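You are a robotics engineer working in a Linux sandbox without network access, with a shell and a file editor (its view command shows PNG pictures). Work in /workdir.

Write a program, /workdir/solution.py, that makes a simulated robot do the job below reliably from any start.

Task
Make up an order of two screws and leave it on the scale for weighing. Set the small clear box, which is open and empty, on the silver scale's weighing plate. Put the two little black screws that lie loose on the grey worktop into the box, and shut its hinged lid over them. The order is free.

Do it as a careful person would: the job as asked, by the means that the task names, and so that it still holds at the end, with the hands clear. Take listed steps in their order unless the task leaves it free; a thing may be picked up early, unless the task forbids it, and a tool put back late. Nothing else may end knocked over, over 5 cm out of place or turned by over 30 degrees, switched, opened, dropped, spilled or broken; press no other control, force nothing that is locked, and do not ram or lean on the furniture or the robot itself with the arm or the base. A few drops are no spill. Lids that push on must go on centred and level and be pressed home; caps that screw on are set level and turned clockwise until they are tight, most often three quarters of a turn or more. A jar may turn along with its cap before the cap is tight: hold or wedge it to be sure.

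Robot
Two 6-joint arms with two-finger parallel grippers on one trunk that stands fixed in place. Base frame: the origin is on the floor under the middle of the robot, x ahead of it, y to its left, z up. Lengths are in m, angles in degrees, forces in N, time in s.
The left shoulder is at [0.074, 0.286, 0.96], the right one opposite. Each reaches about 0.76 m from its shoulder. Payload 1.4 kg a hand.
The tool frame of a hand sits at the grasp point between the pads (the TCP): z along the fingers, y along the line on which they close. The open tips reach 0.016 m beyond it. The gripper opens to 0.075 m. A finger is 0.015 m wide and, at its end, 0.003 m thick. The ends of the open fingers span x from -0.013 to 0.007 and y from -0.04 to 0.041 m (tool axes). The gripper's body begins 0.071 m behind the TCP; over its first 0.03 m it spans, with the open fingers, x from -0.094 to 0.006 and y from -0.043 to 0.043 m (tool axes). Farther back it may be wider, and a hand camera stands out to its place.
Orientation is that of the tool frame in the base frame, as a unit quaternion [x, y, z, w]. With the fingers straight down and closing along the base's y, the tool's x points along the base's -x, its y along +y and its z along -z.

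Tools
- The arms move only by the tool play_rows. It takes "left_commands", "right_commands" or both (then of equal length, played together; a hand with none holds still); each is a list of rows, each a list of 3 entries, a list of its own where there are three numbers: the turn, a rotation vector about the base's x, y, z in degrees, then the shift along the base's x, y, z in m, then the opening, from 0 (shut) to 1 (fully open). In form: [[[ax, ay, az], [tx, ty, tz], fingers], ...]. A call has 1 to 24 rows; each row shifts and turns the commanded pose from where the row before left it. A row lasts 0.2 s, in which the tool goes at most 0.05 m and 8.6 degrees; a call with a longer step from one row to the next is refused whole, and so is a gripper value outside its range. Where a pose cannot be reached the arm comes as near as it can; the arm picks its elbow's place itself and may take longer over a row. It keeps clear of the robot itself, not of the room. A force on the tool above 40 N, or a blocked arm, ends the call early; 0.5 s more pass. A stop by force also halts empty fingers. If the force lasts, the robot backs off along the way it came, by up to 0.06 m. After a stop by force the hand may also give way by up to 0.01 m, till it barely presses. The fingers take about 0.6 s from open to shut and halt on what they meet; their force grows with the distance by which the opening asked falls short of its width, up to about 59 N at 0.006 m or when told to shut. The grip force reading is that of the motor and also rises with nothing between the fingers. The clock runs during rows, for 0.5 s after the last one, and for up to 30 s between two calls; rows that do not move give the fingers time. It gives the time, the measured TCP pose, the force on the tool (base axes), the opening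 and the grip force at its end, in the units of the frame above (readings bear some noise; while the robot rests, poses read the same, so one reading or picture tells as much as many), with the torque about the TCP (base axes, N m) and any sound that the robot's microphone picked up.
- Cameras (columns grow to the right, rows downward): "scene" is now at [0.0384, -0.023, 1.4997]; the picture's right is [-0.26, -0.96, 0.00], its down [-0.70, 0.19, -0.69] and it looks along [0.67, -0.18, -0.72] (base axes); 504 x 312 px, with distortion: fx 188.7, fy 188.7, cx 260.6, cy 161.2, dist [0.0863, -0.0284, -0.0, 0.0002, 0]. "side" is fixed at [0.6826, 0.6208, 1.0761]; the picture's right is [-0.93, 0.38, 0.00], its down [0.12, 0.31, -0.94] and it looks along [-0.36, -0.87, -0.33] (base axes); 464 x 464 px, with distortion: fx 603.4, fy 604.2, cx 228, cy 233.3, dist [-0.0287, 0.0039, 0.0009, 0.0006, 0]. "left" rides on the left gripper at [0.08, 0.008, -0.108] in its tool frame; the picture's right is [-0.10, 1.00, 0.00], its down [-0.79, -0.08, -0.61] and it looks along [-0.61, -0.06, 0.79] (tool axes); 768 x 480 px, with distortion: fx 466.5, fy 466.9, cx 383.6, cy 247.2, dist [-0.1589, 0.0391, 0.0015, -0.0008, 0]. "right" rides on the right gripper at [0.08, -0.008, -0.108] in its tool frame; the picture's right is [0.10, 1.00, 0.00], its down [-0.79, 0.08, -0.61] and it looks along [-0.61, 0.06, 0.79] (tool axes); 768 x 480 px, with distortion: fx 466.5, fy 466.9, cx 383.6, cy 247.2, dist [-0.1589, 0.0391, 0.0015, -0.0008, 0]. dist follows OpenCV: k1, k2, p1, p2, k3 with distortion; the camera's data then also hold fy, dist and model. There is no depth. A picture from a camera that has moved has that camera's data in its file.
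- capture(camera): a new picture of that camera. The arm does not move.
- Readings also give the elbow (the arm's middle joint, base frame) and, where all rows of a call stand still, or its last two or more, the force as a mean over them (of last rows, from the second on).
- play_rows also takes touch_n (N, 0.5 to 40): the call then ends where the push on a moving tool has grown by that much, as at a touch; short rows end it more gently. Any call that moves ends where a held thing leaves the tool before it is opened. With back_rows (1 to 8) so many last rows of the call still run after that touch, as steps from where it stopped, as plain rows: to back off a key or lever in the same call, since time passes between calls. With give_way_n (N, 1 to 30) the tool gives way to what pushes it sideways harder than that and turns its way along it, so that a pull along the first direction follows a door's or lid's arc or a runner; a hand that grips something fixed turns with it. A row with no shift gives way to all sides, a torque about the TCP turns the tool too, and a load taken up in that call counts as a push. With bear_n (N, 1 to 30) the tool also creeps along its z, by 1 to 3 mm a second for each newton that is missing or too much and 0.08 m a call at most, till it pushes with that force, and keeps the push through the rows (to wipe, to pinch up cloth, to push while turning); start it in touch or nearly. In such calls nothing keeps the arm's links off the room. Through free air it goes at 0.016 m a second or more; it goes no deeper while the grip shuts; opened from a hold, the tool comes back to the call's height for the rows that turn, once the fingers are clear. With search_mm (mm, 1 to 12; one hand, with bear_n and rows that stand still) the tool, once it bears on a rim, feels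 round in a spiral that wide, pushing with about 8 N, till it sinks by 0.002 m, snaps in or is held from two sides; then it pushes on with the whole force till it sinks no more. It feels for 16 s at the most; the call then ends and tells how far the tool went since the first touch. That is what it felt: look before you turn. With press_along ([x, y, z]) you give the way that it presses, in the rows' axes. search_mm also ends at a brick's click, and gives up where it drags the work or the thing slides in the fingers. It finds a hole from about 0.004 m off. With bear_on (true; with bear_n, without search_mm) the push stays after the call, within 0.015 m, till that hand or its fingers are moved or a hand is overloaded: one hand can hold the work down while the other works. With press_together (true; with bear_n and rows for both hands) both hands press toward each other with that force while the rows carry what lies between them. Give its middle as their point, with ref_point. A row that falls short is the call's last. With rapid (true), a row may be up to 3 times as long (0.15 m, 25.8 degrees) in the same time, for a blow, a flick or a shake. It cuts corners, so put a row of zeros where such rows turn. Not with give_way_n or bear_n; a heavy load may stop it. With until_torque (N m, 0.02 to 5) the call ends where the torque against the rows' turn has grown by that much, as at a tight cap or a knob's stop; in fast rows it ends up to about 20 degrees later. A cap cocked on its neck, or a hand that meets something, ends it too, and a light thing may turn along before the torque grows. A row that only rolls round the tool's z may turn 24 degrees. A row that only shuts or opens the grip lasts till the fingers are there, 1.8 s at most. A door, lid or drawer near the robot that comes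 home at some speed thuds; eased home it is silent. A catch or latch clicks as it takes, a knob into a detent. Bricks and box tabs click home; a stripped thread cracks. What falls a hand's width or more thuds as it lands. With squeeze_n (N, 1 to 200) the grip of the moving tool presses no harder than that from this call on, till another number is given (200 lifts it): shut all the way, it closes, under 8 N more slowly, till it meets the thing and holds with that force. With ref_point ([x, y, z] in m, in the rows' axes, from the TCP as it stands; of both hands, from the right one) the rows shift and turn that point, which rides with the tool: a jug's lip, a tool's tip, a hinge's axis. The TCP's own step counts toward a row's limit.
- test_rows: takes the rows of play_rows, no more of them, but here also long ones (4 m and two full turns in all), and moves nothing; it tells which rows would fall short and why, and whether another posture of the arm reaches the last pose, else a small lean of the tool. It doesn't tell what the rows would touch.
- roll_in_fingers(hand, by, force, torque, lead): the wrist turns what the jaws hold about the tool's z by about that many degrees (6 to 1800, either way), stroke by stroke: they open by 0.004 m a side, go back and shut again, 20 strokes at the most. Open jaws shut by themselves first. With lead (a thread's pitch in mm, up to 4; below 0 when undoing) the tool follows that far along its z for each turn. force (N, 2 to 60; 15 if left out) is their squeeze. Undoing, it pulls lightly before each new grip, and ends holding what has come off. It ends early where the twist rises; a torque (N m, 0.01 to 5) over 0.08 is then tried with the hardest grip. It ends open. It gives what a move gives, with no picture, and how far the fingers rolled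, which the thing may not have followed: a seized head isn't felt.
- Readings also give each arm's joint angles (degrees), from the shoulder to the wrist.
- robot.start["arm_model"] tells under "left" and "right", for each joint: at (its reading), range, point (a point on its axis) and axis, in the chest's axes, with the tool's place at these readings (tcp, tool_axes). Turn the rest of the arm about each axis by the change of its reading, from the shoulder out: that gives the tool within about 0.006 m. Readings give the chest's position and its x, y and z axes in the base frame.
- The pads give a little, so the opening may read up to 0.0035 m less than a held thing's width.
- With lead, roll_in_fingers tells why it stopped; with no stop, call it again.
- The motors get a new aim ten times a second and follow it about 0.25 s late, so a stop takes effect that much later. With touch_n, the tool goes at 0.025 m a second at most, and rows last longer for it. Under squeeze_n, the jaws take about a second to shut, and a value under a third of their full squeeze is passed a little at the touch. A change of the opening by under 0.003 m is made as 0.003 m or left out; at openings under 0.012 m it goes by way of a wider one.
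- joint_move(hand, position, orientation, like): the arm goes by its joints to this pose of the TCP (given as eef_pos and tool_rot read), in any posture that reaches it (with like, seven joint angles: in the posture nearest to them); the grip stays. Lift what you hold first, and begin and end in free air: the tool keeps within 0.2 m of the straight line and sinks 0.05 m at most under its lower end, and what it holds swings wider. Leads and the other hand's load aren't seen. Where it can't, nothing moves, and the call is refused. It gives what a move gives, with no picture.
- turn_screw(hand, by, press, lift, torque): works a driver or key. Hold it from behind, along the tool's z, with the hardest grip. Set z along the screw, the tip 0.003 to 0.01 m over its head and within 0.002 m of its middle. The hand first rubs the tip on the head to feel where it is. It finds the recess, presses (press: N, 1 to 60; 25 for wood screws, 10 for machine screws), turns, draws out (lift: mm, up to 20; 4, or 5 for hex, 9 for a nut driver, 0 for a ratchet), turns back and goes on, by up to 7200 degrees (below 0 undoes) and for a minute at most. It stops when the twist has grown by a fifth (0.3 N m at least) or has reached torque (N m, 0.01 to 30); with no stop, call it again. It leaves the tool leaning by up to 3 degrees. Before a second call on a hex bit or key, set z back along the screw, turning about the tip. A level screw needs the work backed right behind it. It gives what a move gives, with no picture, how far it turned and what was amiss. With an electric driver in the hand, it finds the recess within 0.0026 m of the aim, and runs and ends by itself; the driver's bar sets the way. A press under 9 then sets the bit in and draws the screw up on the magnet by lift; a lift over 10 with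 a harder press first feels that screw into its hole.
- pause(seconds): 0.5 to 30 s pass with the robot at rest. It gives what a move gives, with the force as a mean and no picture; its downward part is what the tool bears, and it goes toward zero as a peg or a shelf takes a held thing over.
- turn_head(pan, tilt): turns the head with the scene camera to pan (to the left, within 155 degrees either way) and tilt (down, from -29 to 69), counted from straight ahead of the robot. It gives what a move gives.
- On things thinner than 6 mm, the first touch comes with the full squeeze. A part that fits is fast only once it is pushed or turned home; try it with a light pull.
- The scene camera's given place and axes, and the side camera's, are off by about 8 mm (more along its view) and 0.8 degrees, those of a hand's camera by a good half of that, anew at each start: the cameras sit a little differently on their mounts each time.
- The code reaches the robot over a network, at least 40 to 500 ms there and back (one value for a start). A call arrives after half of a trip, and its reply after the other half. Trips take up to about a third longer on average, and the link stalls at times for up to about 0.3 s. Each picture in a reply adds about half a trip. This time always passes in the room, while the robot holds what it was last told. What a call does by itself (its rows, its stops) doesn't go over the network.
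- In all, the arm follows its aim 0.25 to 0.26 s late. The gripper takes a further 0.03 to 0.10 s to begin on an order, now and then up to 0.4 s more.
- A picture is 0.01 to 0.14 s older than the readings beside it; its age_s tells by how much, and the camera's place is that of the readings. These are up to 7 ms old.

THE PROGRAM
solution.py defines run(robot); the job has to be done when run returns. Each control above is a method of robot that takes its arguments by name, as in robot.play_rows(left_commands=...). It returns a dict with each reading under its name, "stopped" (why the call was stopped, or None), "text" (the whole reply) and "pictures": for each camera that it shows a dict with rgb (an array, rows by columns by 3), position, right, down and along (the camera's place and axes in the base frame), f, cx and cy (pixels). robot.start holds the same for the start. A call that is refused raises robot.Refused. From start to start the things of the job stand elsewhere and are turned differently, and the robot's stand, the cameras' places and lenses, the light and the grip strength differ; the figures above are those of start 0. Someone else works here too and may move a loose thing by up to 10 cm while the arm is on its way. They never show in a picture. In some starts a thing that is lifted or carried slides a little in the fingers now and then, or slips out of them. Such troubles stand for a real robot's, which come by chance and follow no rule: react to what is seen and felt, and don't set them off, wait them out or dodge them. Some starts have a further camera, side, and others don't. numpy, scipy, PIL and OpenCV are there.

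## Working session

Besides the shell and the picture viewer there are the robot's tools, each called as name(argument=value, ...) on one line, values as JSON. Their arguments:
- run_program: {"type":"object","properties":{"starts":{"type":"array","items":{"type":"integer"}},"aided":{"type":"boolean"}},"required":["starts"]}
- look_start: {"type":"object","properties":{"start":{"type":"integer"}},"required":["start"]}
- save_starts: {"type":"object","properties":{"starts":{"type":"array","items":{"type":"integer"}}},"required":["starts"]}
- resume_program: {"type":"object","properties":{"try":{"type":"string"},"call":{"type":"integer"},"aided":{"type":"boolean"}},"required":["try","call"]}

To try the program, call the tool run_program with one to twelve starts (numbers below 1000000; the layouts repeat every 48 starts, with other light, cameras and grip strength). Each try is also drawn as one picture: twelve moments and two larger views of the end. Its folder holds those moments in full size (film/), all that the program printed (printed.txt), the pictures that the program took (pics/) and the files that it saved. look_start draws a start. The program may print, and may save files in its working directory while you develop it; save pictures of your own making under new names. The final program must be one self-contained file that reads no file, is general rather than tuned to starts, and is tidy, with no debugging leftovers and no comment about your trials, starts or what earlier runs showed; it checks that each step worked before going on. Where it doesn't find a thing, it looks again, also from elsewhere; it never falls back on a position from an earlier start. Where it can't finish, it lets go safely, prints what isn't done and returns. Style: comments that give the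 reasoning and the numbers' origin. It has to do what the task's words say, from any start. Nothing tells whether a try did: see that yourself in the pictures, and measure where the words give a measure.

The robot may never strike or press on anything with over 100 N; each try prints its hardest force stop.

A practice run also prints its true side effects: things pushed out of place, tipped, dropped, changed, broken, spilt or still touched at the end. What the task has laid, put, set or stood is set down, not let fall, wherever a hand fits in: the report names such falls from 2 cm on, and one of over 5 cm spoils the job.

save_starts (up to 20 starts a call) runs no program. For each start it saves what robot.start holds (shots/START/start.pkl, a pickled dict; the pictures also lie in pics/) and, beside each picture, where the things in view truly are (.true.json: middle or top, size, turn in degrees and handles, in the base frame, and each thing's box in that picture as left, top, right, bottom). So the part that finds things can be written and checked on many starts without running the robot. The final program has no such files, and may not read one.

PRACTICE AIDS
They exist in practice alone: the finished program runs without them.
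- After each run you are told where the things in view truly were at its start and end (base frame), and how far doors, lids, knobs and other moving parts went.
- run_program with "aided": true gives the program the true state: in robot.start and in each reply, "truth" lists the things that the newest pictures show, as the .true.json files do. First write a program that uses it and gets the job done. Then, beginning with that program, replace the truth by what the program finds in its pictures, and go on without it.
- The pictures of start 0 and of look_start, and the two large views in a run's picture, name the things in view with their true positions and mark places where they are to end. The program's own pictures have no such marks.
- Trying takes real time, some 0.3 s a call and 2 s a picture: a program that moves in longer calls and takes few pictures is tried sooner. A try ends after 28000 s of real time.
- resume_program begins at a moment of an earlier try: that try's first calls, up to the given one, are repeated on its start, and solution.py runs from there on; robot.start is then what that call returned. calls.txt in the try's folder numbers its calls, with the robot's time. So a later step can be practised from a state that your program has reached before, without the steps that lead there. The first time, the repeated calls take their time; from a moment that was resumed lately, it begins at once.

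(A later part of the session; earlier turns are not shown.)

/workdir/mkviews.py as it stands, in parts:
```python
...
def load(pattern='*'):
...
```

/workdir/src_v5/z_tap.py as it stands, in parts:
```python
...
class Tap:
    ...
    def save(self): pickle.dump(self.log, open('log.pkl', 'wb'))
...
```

run_program(starts=[630102,517929,446909,331265,577529,274065,172107,263791,276817,807399,829440,290836])

```text
start 630102: the program ran to its end; ended at 334 s after 156 calls; force stops 0; side effects: none; picture: runs/068_start630102/film.png
truly, at the start (base frame, m): clear screw box middle [0.574, -0.136, 0.785], turned -157.0 degrees; kitchen scale pan top [0.566, 0.06, 0.798], turned -90.0 degrees; motor screw middle [0.483, -0.097, 0.783], turned -149.0 degrees; screw box top [0.574, -0.136, 0.784], turned -157.0 degrees; motor screw middle [0.407, 0.296, 0.783], turned -40.0 degrees; screw box lid middle [0.587, -0.166, 0.8], turned to 150.0 degrees (shut 0.0, open 150.0); kitchen scale tare button middle [0.462, 0.005, 0.799], slid to -0.0 (shut 0.0, open 0.002); kitchen scale middle [0.548, 0.06, 0.789], turned -90.0 degrees; top drawer middle [0.561, 0.06, 0.668], slid to 0.0 (shut 0.0, open 0.365)
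truly, at the end (base frame, m): clear screw box middle [0.556, 0.051, 0.803], turned -140.0 degrees; kitchen scale pan top [0.566, 0.06, 0.798], turned -90.0 degrees; motor screw middle [0.561, 0.056, 0.804], turned -43.0 degrees; screw box top [0.556, 0.051, 0.802], turned -140.0 degrees; motor screw middle [0.552, 0.037, 0.804], turned -132.0 degrees; screw box lid middle [0.555, 0.051, 0.81], turned to -0.0 degrees (shut 0.0, open 150.0); kitchen scale tare button middle [0.462, 0.005, 0.799], slid to -0.0 (shut 0.0, open 0.002); kitchen scale middle [0.548, 0.06, 0.789], turned -90.0 degrees; bench brush middle [0.3, 0.64, 0.764], turned -80.0 degrees; cell tester middle [0.45, 0.62, 0.765], turned -99.0 degrees
truly, parts that move: screw box lid turns from 0 (shut) to 150 (open) degrees: 150 at the start, 0 to 150 on the way, -0 at the end; kitchen scale tare button slides from 0 (shut) to 2 (open) mm: -0 at the start, -0 to -0 on the way, -0 at the end; top drawer slides from 0 (shut) to 365 (open) mm: 0 at the start, 0 to 0 on the way, 0 at the end; top right parts cabinet drawer slides from 0 (shut) to 125 (open) mm: 0 at the start, 0 to 0 on the way, 0 at the end; middle right parts cabinet drawer slides from 0 (shut) to 125 (open) mm: 0 at the start, 0 to 0 on the way, 0 at the end; bottom right parts cabinet drawer slides from 0 (shut) to 125 (open) mm: 0 at the start, 0 to 0 on the way, 0 at the end; middle third parts cabinet drawer slides from 0 (shut) to 125 (open) mm: 0 at the start, 0 to 0 on the way, 0 at the end; top third parts cabinet drawer slides from 0 (shut) to 125 (open) mm: 0 at the start, 0 to 0 on the way, 0 at the end

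start 517929: the program ran to its end; ended at 147 s after 91 calls; force stops 0; side effects: none; picture: runs/068_start517929/film.png
truly, at the start (base frame, m): clear screw box middle [0.656, -0.186, 0.785], turned -175.0 degrees; kitchen scale pan top [0.578, 0.042, 0.798], turned -90.0 degrees; motor screw middle [0.587, -0.198, 0.783], turned -43.0 degrees; screw box top [0.656, -0.186, 0.784], turned -175.0 degrees; motor screw middle [0.482, 0.176, 0.783], turned 87.0 degrees; screw box lid middle [0.659, -0.218, 0.8], turned to 150.0 degrees (shut 0.0, open 150.0); kitchen scale tare button middle [0.474, -0.013, 0.799], slid to -0.0 (shut 0.0, open 0.002); kitchen scale middle [0.56, 0.042, 0.789], turned -90.0 degrees
truly, at the end (base frame, m): clear screw box middle [0.574, 0.033, 0.803], turned -140.0 degrees; kitchen scale pan top [0.578, 0.042, 0.798], turned -90.0 degrees; motor screw middle [0.581, 0.041, 0.805], turned -65.0 degrees; screw box top [0.574, 0.033, 0.802], turned -140.0 degrees; motor screw middle [0.567, 0.027, 0.805], turned 66.0 degrees; screw box lid middle [0.574, 0.034, 0.81], turned to -0.0 degrees (shut 0.0, open 150.0); bench brush middle [0.35, 0.59, 0.764], turned -80.0 degrees; kitchen scale tare button middle [0.474, -0.013, 0.799], slid to -0.0 (shut 0.0, open 0.002); cell tester middle [0.5, 0.57, 0.765], turned -99.0 degrees; kitchen scale middle [0.56, 0.042, 0.789], turned -90.0 degrees; steel parts dish middle [0.645, 0.45, 0.767], turned -90.0 degrees; battery tin middle [0.15, 0.67, 0.775], turned -90.0 degrees
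truly, parts that move: screw box lid turns from 0 (shut) to 150 (open) degrees: 150 at the start, 0 to 150 on the way, -0 at the end; kitchen scale tare button slides from 0 (shut) to 2 (open) mm: -0 at the start, -0 to -0 on the way, -0 at the end; top drawer slides from 0 (shut) to 365 (open) mm: 0 at the start, 0 to 0 on the way, 0 at the end; middle right parts cabinet drawer slides from 0 (shut) to 125 (open) mm: 0 at the start, 0 to 0 on the way, 0 at the end; top right parts cabinet drawer slides from 0 (shut) to 125 (open) mm: 0 at the start, 0 to 0 on the way, 0 at the end; bottom right parts cabinet drawer slides from 0 (shut) to 125 (open) mm: 0 at the start, 0 to 0 on the way, 0 at the end; middle third parts cabinet drawer slides from 0 (shut) to 125 (open) mm: 0 at the start, 0 to 0 on the way, 0 at the end; top third parts cabinet drawer slides from 0 (shut) to 125 (open) mm: 0 at the start, 0 to 0 on the way, 0 at the end

start 446909: the program ran to its end; ended at 141 s after 84 calls; force stops 0; side effects: none; picture: runs/068_start446909/film.png
truly, at the start (base frame, m): clear screw box middle [0.607, -0.065, 0.785], turned 5.0 degrees; kitchen scale pan top [0.578, 0.056, 0.798], turned -90.0 degrees; motor screw middle [0.453, -0.207, 0.783], turned -19.0 degrees; screw box top [0.607, -0.065, 0.784], turned 5.0 degrees; motor screw middle [0.47, 0.215, 0.783], turned -47.0 degrees; screw box lid middle [0.604, -0.033, 0.8], turned to 150.0 degrees (shut 0.0, open 150.0); kitchen scale tare button middle [0.474, 0.001, 0.799], slid to -0.0 (shut 0.0, open 0.002); kitchen scale middle [0.56, 0.056, 0.789], turned -90.0 degrees
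truly, at the end (base frame, m): clear screw box middle [0.562, 0.054, 0.803], turned 30.0 degrees; kitchen scale pan top [0.578, 0.056, 0.798], turned -90.0 degrees; motor screw middle [0.581, 0.058, 0.805], turned -62.0 degrees; screw box top [0.562, 0.054, 0.802], turned 30.0 degrees; motor screw middle [0.55, 0.043, 0.804], turned -116.0 degrees; screw box lid middle [0.562, 0.054, 0.81], turned to 0.0 degrees (shut 0.0, open 150.0); bench brush middle [0.35, 0.59, 0.764], turned -80.0 degrees; test button middle [0.513, 0.543, 0.771], slid to -0.0 (shut 0.0, open 0.003); kitchen scale tare button middle [0.474, 0.001, 0.799], slid to -0.0 (shut 0.0, open 0.002); cell tester middle [0.5, 0.57, 0.765], turned -99.0 degrees; kitchen scale middle [0.56, 0.056, 0.789], turned -90.0 degrees; steel parts dish middle [0.645, 0.45, 0.767], turned -90.0 degrees; battery tin middle [0.15, 0.67, 0.775], turned -90.0 degrees; aa battery middle [0.594, 0.55, 0.757], turned -70.0 degrees
truly, parts that move: screw box lid turns from 0 (shut) to 150 (open) degrees: 150 at the start, 0 to 150 on the way, 0 at the end; kitchen scale tare button slides from 0 (shut) to 2 (open) mm: -0 at the start, -0 to -0 on the way, -0 at the end; test button slides from 0 (shut) to 3 (open) mm: -0 at the start, -0 to -0 on the way, -0 at the end; top drawer slides from 0 (shut) to 365 (open) mm: 0 at the start, 0 to 0 on the way, 0 at the end; middle right parts cabinet drawer slides from 0 (shut) to 125 (open) mm: 0 at the start, 0 to 0 on the way, 0 at the end; top right parts cabinet drawer slides from 0 (shut) to 125 (open) mm: 0 at the start, 0 to 0 on the way, 0 at the end; bottom right parts cabinet drawer slides from 0 (shut) to 125 (open) mm: 0 at the start, 0 to 0 on the way, 0 at the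 end; middle third parts cabinet drawer slides from 0 (shut) to 125 (open) mm: 0 at the start, 0 to 0 on the way, 0 at the end

start 331265: the program ran to its end; ended at 144 s after 92 calls; force stops 0; side effects: none; picture: runs/068_start331265/film.png
truly, at the start (base frame, m): clear screw box middle [0.565, -0.138, 0.785], turned 168.0 degrees; kitchen scale pan top [0.586, 0.06, 0.798], turned -90.0 degrees; motor screw middle [0.39, -0.096, 0.783], turned -79.0 degrees; screw box top [0.565, -0.138, 0.784], turned 168.0 degrees; motor screw middle [0.478, 0.199, 0.783], turned 105.0 degrees; screw box lid middle [0.558, -0.17, 0.8], turned to 150.0 degrees (shut 0.0, open 150.0); kitchen scale tare button middle [0.482, 0.005, 0.799], slid to -0.0 (shut 0.0, open 0.002); kitchen scale middle [0.568, 0.06, 0.789], turned -90.0 degrees; top drawer middle [0.561, 0.06, 0.668], slid to 0.0 (shut 0.0, open 0.365); top second parts cabinet drawer middle [0.765, 0.108, 1.015], slid to 0.0 (shut 0.0, open 0.125)
truly, at the end (base frame, m): clear screw box middle [0.575, 0.035, 0.803], turned -139.0 degrees; kitchen scale pan top [0.586, 0.06, 0.798], turned -90.0 degrees; motor screw middle [0.583, 0.045, 0.805], turned -62.0 degrees; screw box top [0.575, 0.035, 0.802], turned -139.0 degrees; motor screw middle [0.564, 0.031, 0.805], turned 65.0 degrees; screw box lid middle [0.575, 0.035, 0.81], turned to -0.0 degrees (shut 0.0, open 150.0); kitchen scale tare button middle [0.482, 0.005, 0.799], slid to -0.0 (shut 0.0, open 0.002); bench brush middle [0.3, 0.64, 0.764], turned -80.0 degrees; kitchen scale middle [0.568, 0.06, 0.789], turned -90.0 degrees; cell tester middle [0.45, 0.62, 0.765], turned -99.0 degrees; aa battery middle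 [0.544, 0.6, 0.757], turned -70.0 degrees
truly, parts that move: screw box lid turns from 0 (shut) to 150 (open) degrees: 150 at the start, 0 to 150 on the way, -0 at the end; kitchen scale tare button slides from 0 (shut) to 2 (open) mm: -0 at the start, -0 to -0 on the way, -0 at the end; top drawer slides from 0 (shut) to 365 (open) mm: 0 at the start, 0 to 0 on the way, 0 at the end; top second parts cabinet drawer slides from 0 (shut) to 125 (open) mm: 0 at the start, 0 to 0 on the way, 0 at the end; top right parts cabinet drawer slides from 0 (shut) to 125 (open) mm: 0 at the start, 0 to 0 on the way, 0 at the end; middle right parts cabinet drawer slides from 0 (shut) to 125 (open) mm: 0 at the start, 0 to 0 on the way, 0 at the end; bottom right parts cabinet drawer slides from 0 (shut) to 125 (open) mm: 0 at the start, 0 to 0 on the way, 0 at the end; middle third parts cabinet drawer slides from 0 (shut) to 125 (open) mm: 0 at the start, 0 to 0 on the way, 0 at the end

start 577529: the program ran to its end; ended at 173 s after 98 calls; force stops 0; side effects: none; picture: runs/068_start577529/film.png
truly, at the start (base frame, m): clear screw box middle [0.584, -0.135, 0.785], turned -162.0 degrees; kitchen scale pan top [0.595, 0.06, 0.798], turned -90.0 degrees; motor screw middle [0.397, -0.161, 0.783], turned 75.0 degrees; screw box top [0.584, -0.135, 0.784], turned -162.0 degrees; motor screw middle [0.632, 0.248, 0.783], turned 170.0 degrees; screw box lid middle [0.594, -0.166, 0.8], turned to 150.0 degrees (shut 0.0, open 150.0); kitchen scale tare button middle [0.491, 0.005, 0.799], slid to -0.0 (shut 0.0, open 0.002); kitchen scale middle [0.577, 0.06, 0.789], turned -90.0 degrees; top drawer middle [0.561, 0.06, 0.668], slid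 to 0.0 (shut 0.0, open 0.365)
truly, at the end (base frame, m): clear screw box middle [0.583, 0.044, 0.803], turned 162.0 degrees; kitchen scale pan top [0.595, 0.06, 0.798], turned -90.0 degrees; motor screw middle [0.597, 0.05, 0.805], turned 126.0 degrees; screw box top [0.583, 0.044, 0.802], turned 162.0 degrees; motor screw middle [0.565, 0.054, 0.805], turned 151.0 degrees; screw box lid middle [0.583, 0.045, 0.81], turned to -0.0 degrees (shut 0.0, open 150.0); kitchen scale tare button middle [0.491, 0.005, 0.799], slid to -0.0 (shut 0.0, open 0.002); test button middle [0.463, 0.593, 0.771], slid to -0.0 (shut 0.0, open 0.003); kitchen scale middle [0.577, 0.06, 0.789], turned -90.0 degrees; bench brush middle [0.3, 0.64, 0.764], turned -80.0 degrees; cell tester middle [0.45, 0.62, 0.765], turned -99.0 degrees; steel parts dish middle [0.595, 0.5, 0.767], turned -90.0 degrees
truly, parts that move: screw box lid turns from 0 (shut) to 150 (open) degrees: 150 at the start, 0 to 150 on the way, -0 at the end; kitchen scale tare button slides from 0 (shut) to 2 (open) mm: -0 at the start, -0 to -0 on the way, -0 at the end; top drawer slides from 0 (shut) to 365 (open) mm: 0 at the start, 0 to 0 on the way, 0 at the end; test button slides from 0 (shut) to 3 (open) mm: -0 at the start, -0 to -0 on the way, -0 at the end; top right parts cabinet drawer slides from 0 (shut) to 125 (open) mm: 0 at the start, 0 to 0 on the way, 0 at the end; middle right parts cabinet drawer slides from 0 (shut) to 125 (open) mm: 0 at the start, 0 to 0 on the way, 0 at the end; bottom right parts cabinet drawer slides from 0 (shut) to 125 (open) mm: 0 at the start, 0 to 0 on the way, 0 at the end; middle third parts cabinet drawer slides from 0 (shut) to 125 (open) mm: 0 at the start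, 0 to 0 on the way, 0 at the end

start 274065: the program ran to its end; ended at 169 s after 89 calls; force stops 0; side effects: none; picture: runs/068_start274065/film.png
truly, at the start (base frame, m): clear screw box middle [0.444, -0.102, 0.785], turned -116.0 degrees; kitchen scale pan top [0.528, 0.036, 0.798], turned -90.0 degrees; motor screw middle [0.46, -0.179, 0.783], turned -2.0 degrees; screw box top [0.444, -0.102, 0.784], turned -116.0 degrees; motor screw middle [0.544, 0.176, 0.783], turned 8.0 degrees; screw box lid middle [0.473, -0.116, 0.8], turned to 150.0 degrees (shut 0.0, open 150.0); kitchen scale tare button middle [0.424, -0.019, 0.799], slid to -0.0 (shut 0.0, open 0.002); kitchen scale middle [0.51, 0.036, 0.789], turned -90.0 degrees; top drawer middle [0.561, -0.04, 0.668], slid to 0.0 (shut 0.0, open 0.365); top right parts cabinet drawer middle [0.765, -0.186, 1.015], slid to 0.0 (shut 0.0, open 0.125); middle right parts cabinet drawer middle [0.765, -0.186, 0.917], slid to 0.0 (shut 0.0, open 0.125)
truly, at the end (base frame, m): clear screw box middle [0.535, 0.028, 0.803], turned -139.0 degrees; kitchen scale pan top [0.528, 0.036, 0.798], turned -90.0 degrees; motor screw middle [0.544, 0.04, 0.805], turned -55.0 degrees; screw box top [0.535, 0.028, 0.802], turned -139.0 degrees; motor screw middle [0.529, 0.021, 0.804], turned 71.0 degrees; screw box lid middle [0.534, 0.029, 0.81], turned to -0.0 degrees (shut 0.0, open 150.0); bench brush middle [0.3, 0.54, 0.764], turned -80.0 degrees; test button middle [0.463, 0.493, 0.771], slid to -0.0 (shut 0.0, open 0.003); cell tester middle [0.45, 0.52, 0.765], turned -99.0 degrees; kitchen scale tare button middle [0.424, -0.019, 0.799], slid to -0.0 (shut 0.0, open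 0.002); steel parts dish middle [0.595, 0.4, 0.767], turned -90.0 degrees; kitchen scale middle [0.51, 0.036, 0.789], turned -90.0 degrees; battery pack middle [0.445, 0.62, 0.764], turned 13.0 degrees; aa battery middle [0.573, 0.538, 0.757], turned 8.0 degrees; battery tin middle [0.1, 0.62, 0.775], turned -90.0 degrees; aa battery middle [0.55, 0.566, 0.757], turned -18.0 degrees
truly, parts that move: screw box lid turns from 0 (shut) to 150 (open) degrees: 150 at the start, 0 to 150 on the way, -0 at the end; kitchen scale tare button slides from 0 (shut) to 2 (open) mm: -0 at the start, -0 to -0 on the way, -0 at the end; top drawer slides from 0 (shut) to 365 (open) mm: 0 at the start, 0 to 0 on the way, 0 at the end; top right parts cabinet drawer slides from 0 (shut) to 125 (open) mm: 0 at the start, 0 to 0 on the way, 0 at the end; middle right parts cabinet drawer slides from 0 (shut) to 125 (open) mm: 0 at the start, 0 to 0 on the way, 0 at the end; test button slides from 0 (shut) to 3 (open) mm: -0 at the start, -0 to -0 on the way, -0 at the end; bottom right parts cabinet drawer slides from 0 (shut) to 125 (open) mm: 0 at the start, 0 to 0 on the way, 0 at the end; middle third parts cabinet drawer slides from 0 (shut) to 125 (open) mm: 0 at the start, 0 to 0 on the way, 0 at the end

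start 172107: the program ran to its end; ended at 144 s after 93 calls; force stops 0; side effects: none; picture: runs/068_start172107/film.png
truly, at the start (base frame, m): clear screw box middle [0.591, -0.205, 0.785], turned -132.0 degrees; kitchen scale pan top [0.581, 0.01, 0.798], turned -90.0 degrees; motor screw middle [0.536, -0.193, 0.783], turned 50.0 degrees; screw box top [0.591, -0.205, 0.784], turned -132.0 degrees; motor screw middle [0.393, 0.173, 0.783], turned -56.0 degrees; screw box lid middle [0.615, -0.227, 0.8], turned to 150.0 degrees (shut 0.0, open 150.0); kitchen scale tare button middle [0.477, -0.045, 0.799], slid to -0.0 (shut 0.0, open 0.002); kitchen scale middle [0.563, 0.01, 0.789], turned -90.0 degrees; top drawer middle [0.561, 0.01, 0.668], slid to 0.0 (shut 0.0, open 0.365)
truly, at the end (base frame, m): clear screw box middle [0.57, 0.0, 0.803], turned -146.0 degrees; kitchen scale pan top [0.581, 0.01, 0.798], turned -90.0 degrees; motor screw middle [0.575, 0.012, 0.805], turned 113.0 degrees; screw box top [0.57, 0.0, 0.802], turned -146.0 degrees; motor screw middle [0.559, -0.004, 0.805], turned -127.0 degrees; screw box lid middle [0.57, 0.0, 0.81], turned to -0.0 degrees (shut 0.0, open 150.0); bench brush middle [0.3, 0.59, 0.764], turned -80.0 degrees; kitchen scale tare button middle [0.477, -0.045, 0.799], slid to -0.0 (shut 0.0, open 0.002); cell tester middle [0.45, 0.57, 0.765], turned -99.0 degrees; steel parts dish middle [0.595, 0.45, 0.767], turned -90.0 degrees; kitchen scale middle [0.563, 0.01, 0.789], turned -90.0 degrees; aa battery middle [0.573, 0.588, 0.757], turned 8.0 degrees; battery pack middle [0.445, 0.67, 0.764], turned 13.0 degrees
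truly, parts that move: screw box lid turns from 0 (shut) to 150 (open) degrees: 150 at the start, 0 to 150 on the way, -0 at the end; kitchen scale tare button slides from 0 (shut) to 2 (open) mm: -0 at the start, -0 to -0 on the way, -0 at the end; top drawer slides from 0 (shut) to 365 (open) mm: 0 at the start, 0 to 0 on the way, 0 at the end; top right parts cabinet drawer slides from 0 (shut) to 125 (open) mm: 0 at the start, 0 to 0 on the way, 0 at the end; middle right parts cabinet drawer slides from 0 (shut) to 125 (open) mm: 0 at the start, 0 to 0 on the way, 0 at the end; bottom right parts cabinet drawer slides from 0 (shut) to 125 (open) mm: 0 at the start, 0 to 0 on the way, 0 at the end; middle third parts cabinet drawer slides from 0 (shut) to 125 (open) mm: 0 at the start, 0 to 0 on the way, 0 at the end; top third parts cabinet drawer slides from 0 (shut) to 125 (open) mm: 0 at the start, 0 to 0 on the way, 0 at the end

start 263791: the program ran to its end; ended at 170 s after 97 calls; force stops 0; side effects: none; picture: runs/068_start263791/film.png
truly, at the start (base frame, m): clear screw box middle [0.566, -0.096, 0.785], turned 178.0 degrees; kitchen scale pan top [0.594, 0.06, 0.798], turned -90.0 degrees; motor screw middle [0.619, -0.123, 0.783], turned -99.0 degrees; screw box top [0.566, -0.096, 0.784], turned 178.0 degrees; motor screw middle [0.587, 0.247, 0.783], turned -101.0 degrees; screw box lid middle [0.565, -0.128, 0.8], turned to 150.0 degrees (shut 0.0, open 150.0); kitchen scale tare button middle [0.49, 0.005, 0.799], slid to -0.0 (shut 0.0, open 0.002); kitchen scale middle [0.576, 0.06, 0.789], turned -90.0 degrees; top drawer middle [0.561, 0.06, 0.668], slid to 0.0 (shut 0.0, open 0.365)
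truly, at the end (base frame, m): clear screw box middle [0.59, 0.049, 0.803], turned -151.0 degrees; kitchen scale pan top [0.594, 0.06, 0.798], turned -90.0 degrees; motor screw middle [0.593, 0.058, 0.805], turned -55.0 degrees; screw box top [0.59, 0.049, 0.802], turned -151.0 degrees; motor screw middle [0.574, 0.048, 0.805], turned -127.0 degrees; screw box lid middle [0.59, 0.049, 0.81], turned to -0.0 degrees (shut 0.0, open 150.0); test button middle [0.463, 0.593, 0.771], slid to -0.0 (shut 0.0, open 0.003); kitchen scale tare button middle [0.49, 0.005, 0.799], slid to -0.0 (shut 0.0, open 0.002); bench brush middle [0.3, 0.64, 0.764], turned -80.0 degrees; cell tester middle [0.45, 0.62, 0.765], turned -99.0 degrees; kitchen scale middle [0.576, 0.06, 0.789], turned -90.0 degrees; steel parts dish middle [0.595, 0.5, 0.767], turned -90.0 degrees; aa battery middle [0.544, 0.6, 0.757], turned -70.0 degrees
truly, parts that move: screw box lid turns from 0 (shut) to 150 (open) degrees: 150 at the start, 0 to 150 on the way, -0 at the end; kitchen scale tare button slides from 0 (shut) to 2 (open) mm: -0 at the start, -0 to -0 on the way, -0 at the end; top drawer slides from 0 (shut) to 365 (open) mm: 0 at the start, 0 to 0 on the way, 0 at the end; test button slides from 0 (shut) to 3 (open) mm: -0 at the start, -0 to -0 on the way, -0 at the end; top right parts cabinet drawer slides from 0 (shut) to 125 (open) mm: 0 at the start, 0 to 0 on the way, 0 at the end; middle right parts cabinet drawer slides from 0 (shut) to 125 (open) mm: 0 at the start, 0 to 0 on the way, 0 at the end; bottom right parts cabinet drawer slides from 0 (shut) to 125 (open) mm: 0 at the start, 0 to 0 on the way, 0 at the end; middle third parts cabinet drawer slides from 0 (shut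) to 125 (open) mm: 0 at the start, 0 to 0 on the way, 0 at the end

start 276817: the program ran to its end; ended at 169 s after 100 calls; force stops 0; side effects: none; picture: runs/068_start276817/film.png
truly, at the start (base frame, m): clear screw box middle [0.586, -0.057, 0.785], turned -160.0 degrees; kitchen scale pan top [0.578, 0.089, 0.798], turned -90.0 degrees; motor screw middle [0.537, -0.197, 0.783], turned -89.0 degrees; screw box top [0.586, -0.057, 0.784], turned -160.0 degrees; motor screw middle [0.547, 0.21, 0.783], turned -28.0 degrees; screw box lid middle [0.597, -0.088, 0.8], turned to 150.0 degrees (shut 0.0, open 150.0); kitchen scale tare button middle [0.474, 0.034, 0.799], slid to -0.0 (shut 0.0, open 0.002); kitchen scale middle [0.56, 0.089, 0.789], turned -90.0 degrees; top drawer middle [0.611, 0.01, 0.668], slid to 0.0 (shut 0.0, open 0.365)
truly, at the end (base frame, m): clear screw box middle [0.576, 0.088, 0.803], turned -137.0 degrees; kitchen scale pan top [0.578, 0.089, 0.798], turned -90.0 degrees; motor screw middle [0.578, 0.089, 0.805], turned -56.0 degrees; screw box top [0.576, 0.088, 0.802], turned -137.0 degrees; motor screw middle [0.568, 0.078, 0.805], turned -118.0 degrees; screw box lid middle [0.576, 0.089, 0.81], turned to -0.0 degrees (shut 0.0, open 150.0); bench brush middle [0.35, 0.59, 0.764], turned -80.0 degrees; kitchen scale tare button middle [0.474, 0.034, 0.799], slid to -0.0 (shut 0.0, open 0.002); kitchen scale middle [0.56, 0.089, 0.789], turned -90.0 degrees; cell tester middle [0.5, 0.57, 0.765], turned -99.0 degrees
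truly, parts that move: screw box lid turns from 0 (shut) to 150 (open) degrees: 150 at the start, 0 to 150 on the way, -0 at the end; kitchen scale tare button slides from 0 (shut) to 2 (open) mm: -0 at the start, -0 to -0 on the way, -0 at the end; top drawer slides from 0 (shut) to 365 (open) mm: 0 at the start, 0 to 0 on the way, 0 at the end; middle right parts cabinet drawer slides from 0 (shut) to 125 (open) mm: 0 at the start, 0 to 0 on the way, 0 at the end; top right parts cabinet drawer slides from 0 (shut) to 125 (open) mm: 0 at the start, 0 to 0 on the way, 0 at the end; bottom right parts cabinet drawer slides from 0 (shut) to 125 (open) mm: 0 at the start, 0 to 0 on the way, 0 at the end; middle third parts cabinet drawer slides from 0 (shut) to 125 (open) mm: 0 at the start, 0 to 0 on the way, 0 at the end; top third parts cabinet drawer slides from 0 (shut) to 125 (open) mm: 0 at the start, 0 to 0 on the way, 0 at the end

start 807399: the program ran to its end; ended at 145 s after 88 calls; force stops 0; side effects: none; picture: runs/068_start807399/film.png
truly, at the start (base frame, m): clear screw box middle [0.554, -0.213, 0.785], turned 76.0 degrees; kitchen scale pan top [0.567, -0.04, 0.798], turned -90.0 degrees; motor screw middle [0.445, -0.184, 0.783], turned 130.0 degrees; screw box top [0.554, -0.213, 0.784], turned 76.0 degrees; motor screw middle [0.497, 0.08, 0.783], turned 68.0 degrees; screw box lid middle [0.523, -0.206, 0.8], turned to 150.0 degrees (shut 0.0, open 150.0); kitchen scale tare button middle [0.463, -0.095, 0.799], slid to -0.0 (shut 0.0, open 0.002); kitchen scale middle [0.549, -0.04, 0.789], turned -90.0 degrees; top drawer middle [0.561, -0.04, 0.668], slid to 0.0 (shut 0.0, open 0.365)
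truly, at the end (base frame, m): clear screw box middle [0.559, -0.045, 0.803], turned 149.0 degrees; kitchen scale pan top [0.567, -0.04, 0.798], turned -90.0 degrees; motor screw middle [0.571, -0.046, 0.804], turned 112.0 degrees; screw box top [0.559, -0.045, 0.802], turned 149.0 degrees; motor screw middle [0.55, -0.031, 0.805], turned 56.0 degrees; screw box lid middle [0.559, -0.045, 0.81], turned to -0.0 degrees (shut 0.0, open 150.0); kitchen scale tare button middle [0.463, -0.095, 0.799], slid to -0.0 (shut 0.0, open 0.002); bench brush middle [0.3, 0.54, 0.764], turned -80.0 degrees; steel parts dish middle [0.595, 0.4, 0.767], turned -90.0 degrees; kitchen scale middle [0.549, -0.04, 0.789], turned -90.0 degrees; battery pack middle [0.445, 0.62, 0.764], turned 13.0 degrees
truly, parts that move: screw box lid turns from 0 (shut) to 150 (open) degrees: 150 at the start, 0 to 150 on the way, -0 at the end; kitchen scale tare button slides from 0 (shut) to 2 (open) mm: -0 at the start, -0 to -0 on the way, -0 at the end; top drawer slides from 0 (shut) to 365 (open) mm: 0 at the start, 0 to 0 on the way, 0 at the end; top right parts cabinet drawer slides from 0 (shut) to 125 (open) mm: 0 at the start, 0 to 0 on the way, 0 at the end; middle right parts cabinet drawer slides from 0 (shut) to 125 (open) mm: 0 at the start, 0 to 0 on the way, 0 at the end; bottom right parts cabinet drawer slides from 0 (shut) to 125 (open) mm: 0 at the start, 0 to 0 on the way, 0 at the end; middle third parts cabinet drawer slides from 0 (shut) to 125 (open) mm: 0 at the start, 0 to 0 on the way, 0 at the end; top third parts cabinet drawer slides from 0 (shut) to 125 (open) mm: 0 at the start, 0 to 0 on the way, 0 at the end

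start 829440: the program ran to its end; ended at 172 s after 90 calls; force stops 0; side effects: none; picture: runs/068_start829440/film.png
truly, at the start (base frame, m): clear screw box middle [0.462, -0.147, 0.785], turned 20.0 degrees; kitchen scale pan top [0.515, 0.01, 0.798], turned -90.0 degrees; motor screw middle [0.355, -0.183, 0.783], turned 120.0 degrees; screw box top [0.462, -0.147, 0.784], turned 20.0 degrees; motor screw middle [0.438, 0.198, 0.783], turned -37.0 degrees; screw box lid middle [0.451, -0.117, 0.8], turned to 150.0 degrees (shut 0.0, open 150.0); kitchen scale tare button middle [0.411, -0.045, 0.799], slid to -0.0 (shut 0.0, open 0.002); kitchen scale middle [0.497, 0.01, 0.789], turned -90.0 degrees; top drawer middle [0.511, 0.01, 0.668], slid to 0.0 (shut 0.0, open 0.365); top right parts cabinet drawer middle [0.715, -0.136, 1.015], slid to 0.0 (shut 0.0, open 0.125); middle right parts cabinet drawer middle [0.715, -0.136, 0.917], slid to 0.0 (shut 0.0, open 0.125); motor screw middle [0.688, 0.155, 0.892], turned -70.0 degrees; bottom right parts cabinet drawer middle [0.715, -0.136, 0.82], slid to 0.0 (shut 0.0, open 0.125); top second parts cabinet drawer middle [0.715, 0.058, 1.015], slid to 0.0 (shut 0.0, open 0.125); top third parts cabinet drawer middle [0.715, -0.039, 1.015], slid to 0.0 (shut 0.0, open 0.125); middle second parts cabinet drawer middle [0.715, 0.058, 0.917], slid to 0.0 (shut 0.0, open 0.125)
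truly, at the end (base frame, m): clear screw box middle [0.51, 0.018, 0.803], turned 14.0 degrees; kitchen scale pan top [0.515, 0.01, 0.798], turned -90.0 degrees; motor screw middle [0.499, 0.008, 0.805], turned 126.0 degrees; screw box top [0.51, 0.018, 0.802], turned 14.0 degrees; motor screw middle [0.522, 0.014, 0.805], turned -119.0 degrees; screw box lid middle [0.51, 0.017, 0.81], turned to -0.0 degrees (shut 0.0, open 150.0); kitchen scale tare button middle [0.411, -0.045, 0.799], slid to -0.0 (shut 0.0, open 0.002); bench brush middle [0.25, 0.59, 0.764], turned -80.0 degrees; cell tester middle [0.4, 0.57, 0.765], turned -99.0 degrees; steel parts dish middle [0.545, 0.45, 0.767], turned -90.0 degrees; aa battery middle [0.494, 0.55, 0.757], turned -70.0 degrees; kitchen scale middle [0.497, 0.01, 0.789], turned -90.0 degrees; aa battery middle [0.523, 0.588, 0.757], turned 8.0 degrees; aa battery middle [0.5, 0.616, 0.757], turned -18.0 degrees; battery pack middle [0.395, 0.67, 0.764], turned 13.0 degrees
truly, parts that move: screw box lid turns from 0 (shut) to 150 (open) degrees: 150 at the start, 0 to 150 on the way, -0 at the end; kitchen scale tare button slides from 0 (shut) to 2 (open) mm: -0 at the start, -0 to -0 on the way, -0 at the end; top drawer slides from 0 (shut) to 365 (open) mm: 0 at the start, 0 to 0 on the way, 0 at the end; top right parts cabinet drawer slides from 0 (shut) to 125 (open) mm: 0 at the start, 0 to 0 on the way, 0 at the end; middle right parts cabinet drawer slides from 0 (shut) to 125 (open) mm: 0 at the start, 0 to 0 on the way, 0 at the end; bottom right parts cabinet drawer slides from 0 (shut) to 125 (open) mm: 0 at the start, 0 to 0 on the way, 0 at the end; top second parts cabinet drawer slides from 0 (shut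) to 125 (open) mm: 0 at the start, 0 to 0 on the way, 0 at the end; top third parts cabinet drawer slides from 0 (shut) to 125 (open) mm: 0 at the start, 0 to 0 on the way, 0 at the end

start 290836: the program ran to its end; ended at 177 s after 94 calls; force stops 0; side effects: none; picture: runs/068_start290836/film.png
truly, at the start (base frame, m): clear screw box middle [0.587, -0.064, 0.785], turned 20.0 degrees; kitchen scale pan top [0.478, 0.088, 0.798], turned -90.0 degrees; motor screw middle [0.41, -0.116, 0.783], turned -87.0 degrees; screw box top [0.587, -0.064, 0.784], turned 20.0 degrees; motor screw middle [0.332, 0.225, 0.783], turned 129.0 degrees; screw box lid middle [0.576, -0.034, 0.8], turned to 150.0 degrees (shut 0.0, open 150.0); kitchen scale tare button middle [0.374, 0.033, 0.799], slid to -0.0 (shut 0.0, open 0.002); kitchen scale middle [0.46, 0.088, 0.789], turned -90.0 degrees; top drawer middle [0.511, 0.01, 0.668], slid to 0.0 (shut 0.0, open 0.365); top right parts cabinet drawer middle [0.715, -0.136, 1.015], slid to 0.0 (shut 0.0, open 0.125); middle right parts cabinet drawer middle [0.715, -0.136, 0.917], slid to 0.0 (shut 0.0, open 0.125); top left parts cabinet drawer middle [0.715, 0.155, 1.015], slid to 0.0 (shut 0.0, open 0.125); top third parts cabinet drawer middle [0.715, -0.039, 1.015], slid to 0.0 (shut 0.0, open 0.125); middle third parts cabinet drawer middle [0.715, -0.039, 0.917], slid to 0.0 (shut 0.0, open 0.125); middle left parts cabinet drawer middle [0.715, 0.155, 0.917], slid to 0.0 (shut 0.0, open 0.125); top second parts cabinet drawer middle [0.715, 0.058, 1.015], slid to 0.0 (shut 0.0, open 0.125)
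truly, at the end (base frame, m): clear screw box middle [0.469, 0.102, 0.803], turned 45.0 degrees; kitchen scale pan top [0.478, 0.088, 0.798], turned -90.0 degrees; motor screw middle [0.481, 0.105, 0.805], turned -60.0 degrees; screw box top [0.469, 0.102, 0.802], turned 45.0 degrees; motor screw middle [0.458, 0.096, 0.804], turned 51.0 degrees; screw box lid middle [0.469, 0.102, 0.81], turned to 0.0 degrees (shut 0.0, open 150.0); kitchen scale middle [0.46, 0.088, 0.789], turned -90.0 degrees; kitchen scale tare button middle [0.374, 0.033, 0.799], slid to -0.0 (shut 0.0, open 0.002); cell tester middle [0.4, 0.57, 0.765], turned -99.0 degrees; bench brush middle [0.25, 0.59, 0.764], turned -80.0 degrees; motor screw middle [0.688, 0.155, 0.892], turned -70.0 degrees; aa battery middle [0.523, 0.588, 0.757], turned 8.0 degrees; aa battery middle [0.5, 0.616, 0.757], turned -18.0 degrees; top left parts cabinet drawer middle [0.715, 0.155, 1.015], slid to 0.0 (shut 0.0, open 0.125); middle left parts cabinet drawer middle [0.715, 0.155, 0.917], slid to 0.0 (shut 0.0, open 0.125); motor screw middle [0.713, 0.155, 0.892], turned -70.0 degrees
truly, parts that move: screw box lid turns from 0 (shut) to 150 (open) degrees: 150 at the start, 0 to 150 on the way, 0 at the end; kitchen scale tare button slides from 0 (shut) to 2 (open) mm: -0 at the start, -0 to -0 on the way, -0 at the end; top drawer slides from 0 (shut) to 365 (open) mm: 0 at the start, 0 to 0 on the way, 0 at the end; top right parts cabinet drawer slides from 0 (shut) to 125 (open) mm: 0 at the start, 0 to 0 on the way, 0 at the end; middle right parts cabinet drawer slides from 0 (shut) to 125 (open) mm: 0 at the start, 0 to 0 on the way, 0 at the end; top left parts cabinet drawer slides from 0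 (shut) to 125 (open) mm: 0 at the start, 0 to 0 on the way, 0 at the end; top third parts cabinet drawer slides from 0 (shut) to 125 (open) mm: 0 at the start, 0 to 0 on the way, 0 at the end; middle third parts cabinet drawer slides from 0 (shut) to 125 (open) mm: 0 at the start, 0 to 0 on the way, 0 at the end
```

View /workdir/runs/068_start630102/film.png

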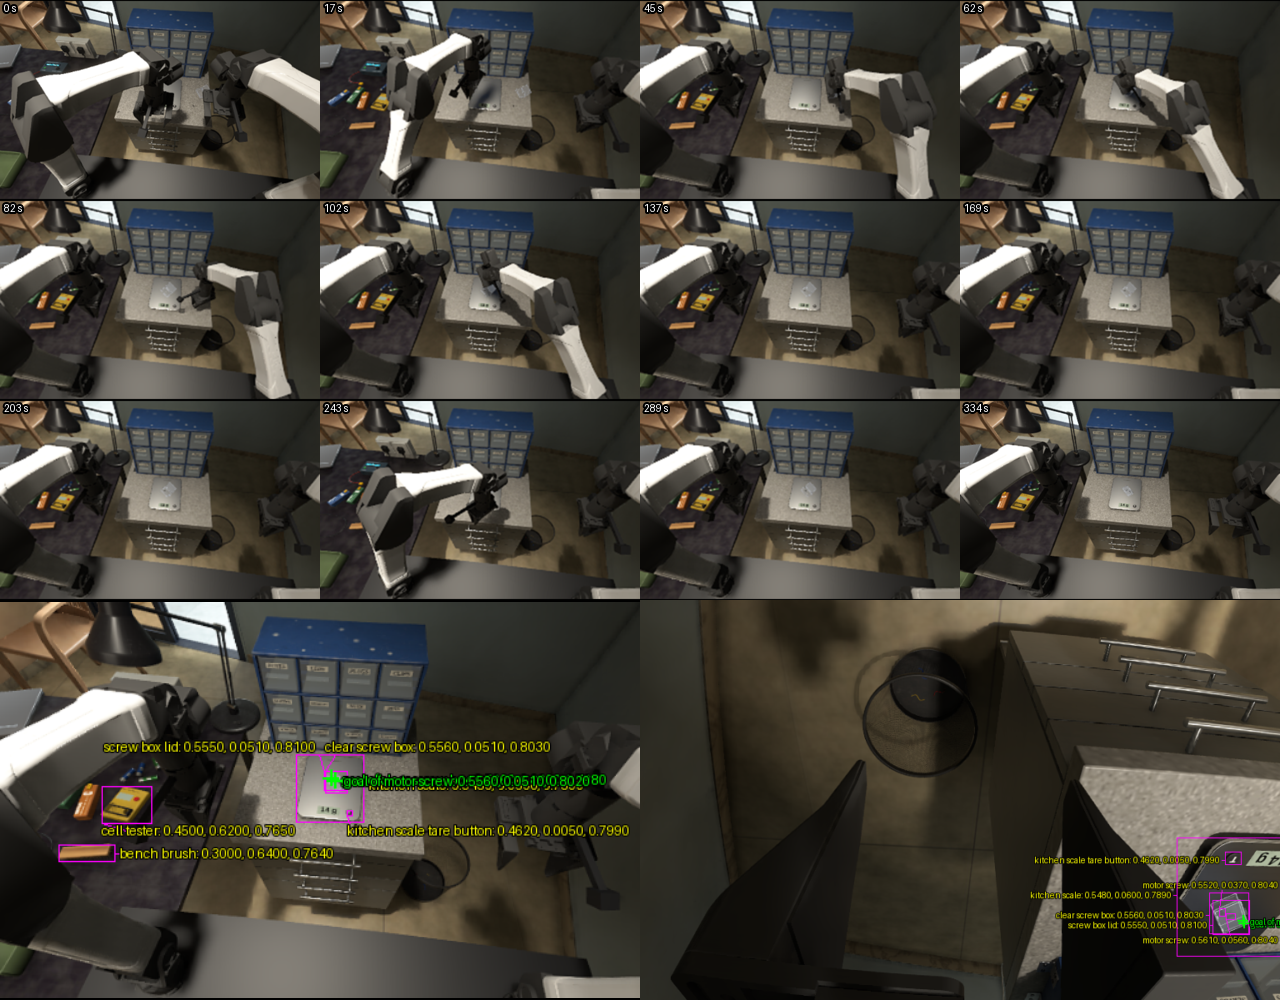

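```bash
cd /workdir && for d in runs/068_*; do echo "$d: $(wc -c < $d/printed.txt) $(cat $d/printed.txt | head -3)"; done; ls runs/068_start630102; cut -c1-170 runs/068_start630102/calls.txt | head -170; cat rebuild.py
```

```text
runs/068_start172107: 0 
runs/068_start263791: 0 
runs/068_start274065: 0 
runs/068_start276817: 0 
runs/068_start290836: 0 
runs/068_start331265: 0 
runs/068_start446909: 0 
runs/068_start517929: 0 
runs/068_start577529: 0 
runs/068_start630102: 0 
runs/068_start807399: 0 
runs/068_start829440: 0 
calls.txt
film
film.png
pics
printed.txt
solution.py
1 3.1 s play_rows
2 4.2 s play_rows
3 4.5 s capture
4 5.9 s play_rows
5 6.2 s capture
6 7.8 s play_rows
7 8.1 s capture
8 11.5 s play_rows
9 12.9 s play_rows
10 13.1 s capture
11 14.6 s play_rows
12 14.8 s capture
13 16.3 s play_rows
14 16.5 s capture
15 20.0 s play_rows
16 32.4 s play_rows
17 32.6 s capture
18 34.6 s play_rows
19 36.6 s play_rows
20 38.8 s pause
21 39.0 s capture
22 45.0 s play_rows
23 45.3 s capture
24 47.3 s play_rows
25 48.3 s play_rows
26 48.5 s capture
27 50.3 s play_rows
28 51.3 s play_rows
29 52.4 s play_rows
30 53.8 s play_rows
31 56.4 s play_rows
32 58.6 s pause
33 58.8 s capture
34 60.9 s play_rows
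35 62.1 s play_rows
36 63.6 s play_rows
37 65.9 s pause
38 68.0 s play_rows
39 70.2 s pause
40 70.4 s capture
41 76.0 s play_rows
42 78.3 s pause
43 78.5 s capture
44 80.6 s play_rows
45 82.3 s play_rows
46 82.6 s capture
47 84.8 s play_rows
48 86.0 s play_rows
49 90.8 s play_rows
50 93.0 s pause
51 93.2 s capture
52 94.9 s play_rows
53 95.8 s play_rows
54 96.8 s play_rows
55 97.7 s play_rows
56 99.1 s play_rows
57 100.4 s play_rows
58 101.8 s play_rows
59 102.9 s play_rows
60 103.2 s capture
61 109.3 s play_rows
62 113.3 s play_rows
63 113.5 s capture
64 118.1 s play_rows
65 123.0 s play_rows
66 123.2 s capture
67 128.9 s play_rows
68 132.4 s play_rows
69 132.7 s capture
70 137.1 s play_rows
71 141.7 s play_rows
72 141.9 s capture
73 147.3 s play_rows
74 151.9 s play_rows
75 152.2 s capture
76 157.4 s play_rows
77 162.4 s play_rows
78 162.7 s capture
79 168.7 s play_rows
80 171.6 s play_rows
81 171.9 s capture
82 175.3 s play_rows
83 175.5 s capture
84 179.5 s play_rows
85 183.8 s play_rows
86 184.1 s capture
87 187.7 s play_rows
88 188.0 s capture
89 192.6 s play_rows
90 197.1 s play_rows
91 197.4 s capture
92 203.0 s play_rows
93 207.3 s play_rows
94 207.6 s capture
95 212.9 s play_rows
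96 217.9 s play_rows
97 218.1 s capture
98 222.6 s play_rows
99 222.9 s capture
100 227.7 s play_rows
101 230.8 s play_rows
102 231.1 s capture
103 235.2 s play_rows
104 239.5 s play_rows
105 239.8 s capture
106 243.2 s play_rows
107 243.4 s capture
108 247.6 s play_rows
109 251.9 s play_rows
110 252.1 s capture
111 257.4 s play_rows
112 259.4 s play_rows
113 259.6 s capture
114 263.0 s play_rows
115 263.2 s capture
116 265.4 s play_rows
117 267.3 s play_rows
118 267.6 s capture
119 270.7 s play_rows
120 271.9 s play_rows
121 275.6 s play_rows
122 275.8 s capture
123 277.8 s play_rows
124 278.8 s play_rows
125 280.2 s play_rows
126 281.3 s play_rows
127 282.7 s play_rows
128 283.6 s play_rows
129 283.9 s capture
130 289.4 s play_rows
131 294.8 s play_rows
132 295.0 s capture
133 297.6 s play_rows
134 299.1 s play_rows
135 300.5 s play_rows
136 301.4 s play_rows
137 302.4 s play_rows
138 304.2 s play_rows
139 306.0 s play_rows
140 307.4 s play_rows
141 307.6 s capture
142 310.4 s play_rows
143 311.4 s play_rows
144 312.4 s play_rows
145 313.9 s play_rows
146 315.5 s play_rows
147 317.2 s play_rows
148 318.6 s play_rows
149 320.2 s play_rows
150 321.4 s play_rows
151 322.5 s play_rows
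152 323.5 s play_rows
153 325.0 s play_rows
154 326.8 s play_rows
155 327.0 s capture
156 333.5 s play_rows
# rebuild the views of a final-build try from its pictures alone
from dev import *
import json
from PIL import Image
def load_pic(p):
    d=json.load(open(p[:-4]+'.json')); d['rgb']=np.array(Image.open(p).convert('RGB')); return d
def guess_gap(pic,cal):
    v=View(pic,cal,0.02); place,axes=cal.mount()
    sm=blur(v.grey,1.0); best=[]
    share=np.linspace(0.12,0.88,5)[:,None,None]
    pts=(FINGER[:-1]+share*np.diff(FINGER,axis=0)).reshape(-1,3)
    gx,gy=cv2.Sobel(sm,-1,1,0)/8,cv2.Sobel(sm,-1,0,1)/8
    along=np.tile(np.diff(FINGER,axis=0),(5,1))*0.01
    for g in np.arange(0.001,0.0756,0.0005):
        t=0
        for s in(-1,1):
            o=(pts+[0,g/2,0])*[1,s,1]; seen=(o-place)@axes
            st=v.pixels(seen+(along*[s,1,s])@axes)-v.pixels(seen); ow=np.c_[-st[:,1],st[:,0]]/np.linalg.norm(st,axis=1)[:,None]
            px=v.pixels(seen); r=sample(gx,px)*ow[:,0]+sample(gy,px)*ow[:,1]
            t+=np.tanh(np.maximum(r,-.5*r)/0.06).mean()
        best.append((t,g))
    return max(best)[1]
def rebuild(folder,start,upto=999,resurvey=()):
    class R: pass
    r=R(); r.start=start
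    job=Job(r); files=[f for f in sorted(glob.glob(folder+'/pics/*.png')) if not os.path.basename(f).startswith('000')]
    arm={a.name:a for a in job.arms}; out={}
    def survey(fs):
        views=[]
        for k in (0,3):
            a=arm[fs[k][:-4].split('_')[-1]]
            shots=[(load_pic(f),a.calibration,g) for f,g in zip(fs[k:k+3],(0.075,0.03,0.01))]
            measure_fingertips([View(*s) for s in shots]); views+=[View(*s) for s in shots]
        job.map.begin(views); job.room.scale=find_scale(views); job.room.cabinet=find_cabinet(views,job.room.scale)
        print('scale',ps(job.room.scale))
        for f,v in zip(fs,views): out[os.path.basename(f)[:3]]=v
    survey(files[:6]); i=6
    while i<len(files):
        f=files[i]; n=os.path.basename(f)[:3]
        if int(n)>upto: break
        if n in resurvey: survey(files[i:i+6]); i+=6; continue
        a=arm[f[:-4].split('_')[-1]]; p=load_pic(f); v=View(p,a.calibration,guess_gap(p,a.calibration))
        v.touching=(v.place+v.axes@a.calibration.tip_seen)[2]<TOP+0.004
        job.map.add(v); out[n]=v; v.scale=job.room.scale; i+=1
    return job,out
```

```bash
cd /workdir && ls runs/068_start630102/pics | grep png | tr '\n' ' '; python3 - <<'E'
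import glob,json,os,numpy as np,cv2
from PIL import Image,ImageDraw
def proj(d,p):
    A=np.array([d['right'],d['down'],d['along']]); q=A@(np.array(p)-d['position'])
    if q[2]<=0.02: return None
    x,y=q[0]/q[2],q[1]/q[2]
    if abs(x)>1.2 or abs(y)>1.2: return None
    k=d.get('dist',[0]*5); r=x*x+y*y; g=1+k[0]*r+k[1]*r*r
    return d['f']*x*g+d['cx'],d['f']*y*g+d['cy']
tiles=[]
for f in sorted(glob.glob('runs/068_start630102/pics/*left.png')):
    d=json.load(open(f[:-4]+'.json')); u=proj(d,[0.407,0.296,0.783])
    if u and 0<u[0]<768 and 0<u[1]<480:
        im=Image.open(f).convert('RGB').crop((int(u[0])-80,int(u[1])-80,int(u[0])+80,int(u[1])+80)).resize((256,256))
        ImageDraw.Draw(im).text((3,3),os.path.basename(f),fill='yellow'); tiles.append(im)
W=Image.new('RGB',(256*5,256*((len(tiles)+4)//5)))
for i,t in enumerate(tiles): W.paste(t,(256*(i%5),256*(i//5)))
W.save('/tmp/m1.png')
# last pictures of all twelve
tiles=[]
for r in sorted(glob.glob('runs/068_*')):
    f=sorted(glob.glob(r+'/pics/*.png'))[-1]
    im=Image.open(f).convert('RGB').crop((184,60,584,400)).resize((320,272))
    ImageDraw.Draw(im).text((3,3),r[14:]+' '+os.path.basename(f),fill='yellow'); tiles.append(im)
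W=Image.new('RGB',(320*4,272*3))
for i,t in enumerate(tiles): W.paste(t,(320*(i%4),272*(i//4)))
W.save('/tmp/m2.png')
E
```

```text
000_left.png 000_right.png 000_scene.png 000_side.png 003_right.png 006_right.png 008_right.png 012_left.png 014_left.png 016_left.png 021_right.png 026_right.png 029_right.png 032_right.png 041_right.png 050_right.png 054_right.png 058_right.png 064_right.png 075_right.png 079_left.png 083_right.png 087_left.png 091_right.png 095_left.png 099_right.png 103_left.png 105_left.png 109_right.png 111_right.png 115_left.png 119_right.png 123_left.png 125_left.png 129_right.png 132_left.png 135_left.png 138_right.png 142_left.png 144_left.png 147_left.png 152_left.png 159_left.png 163_right.png 173_right.png 188_right.png 
```

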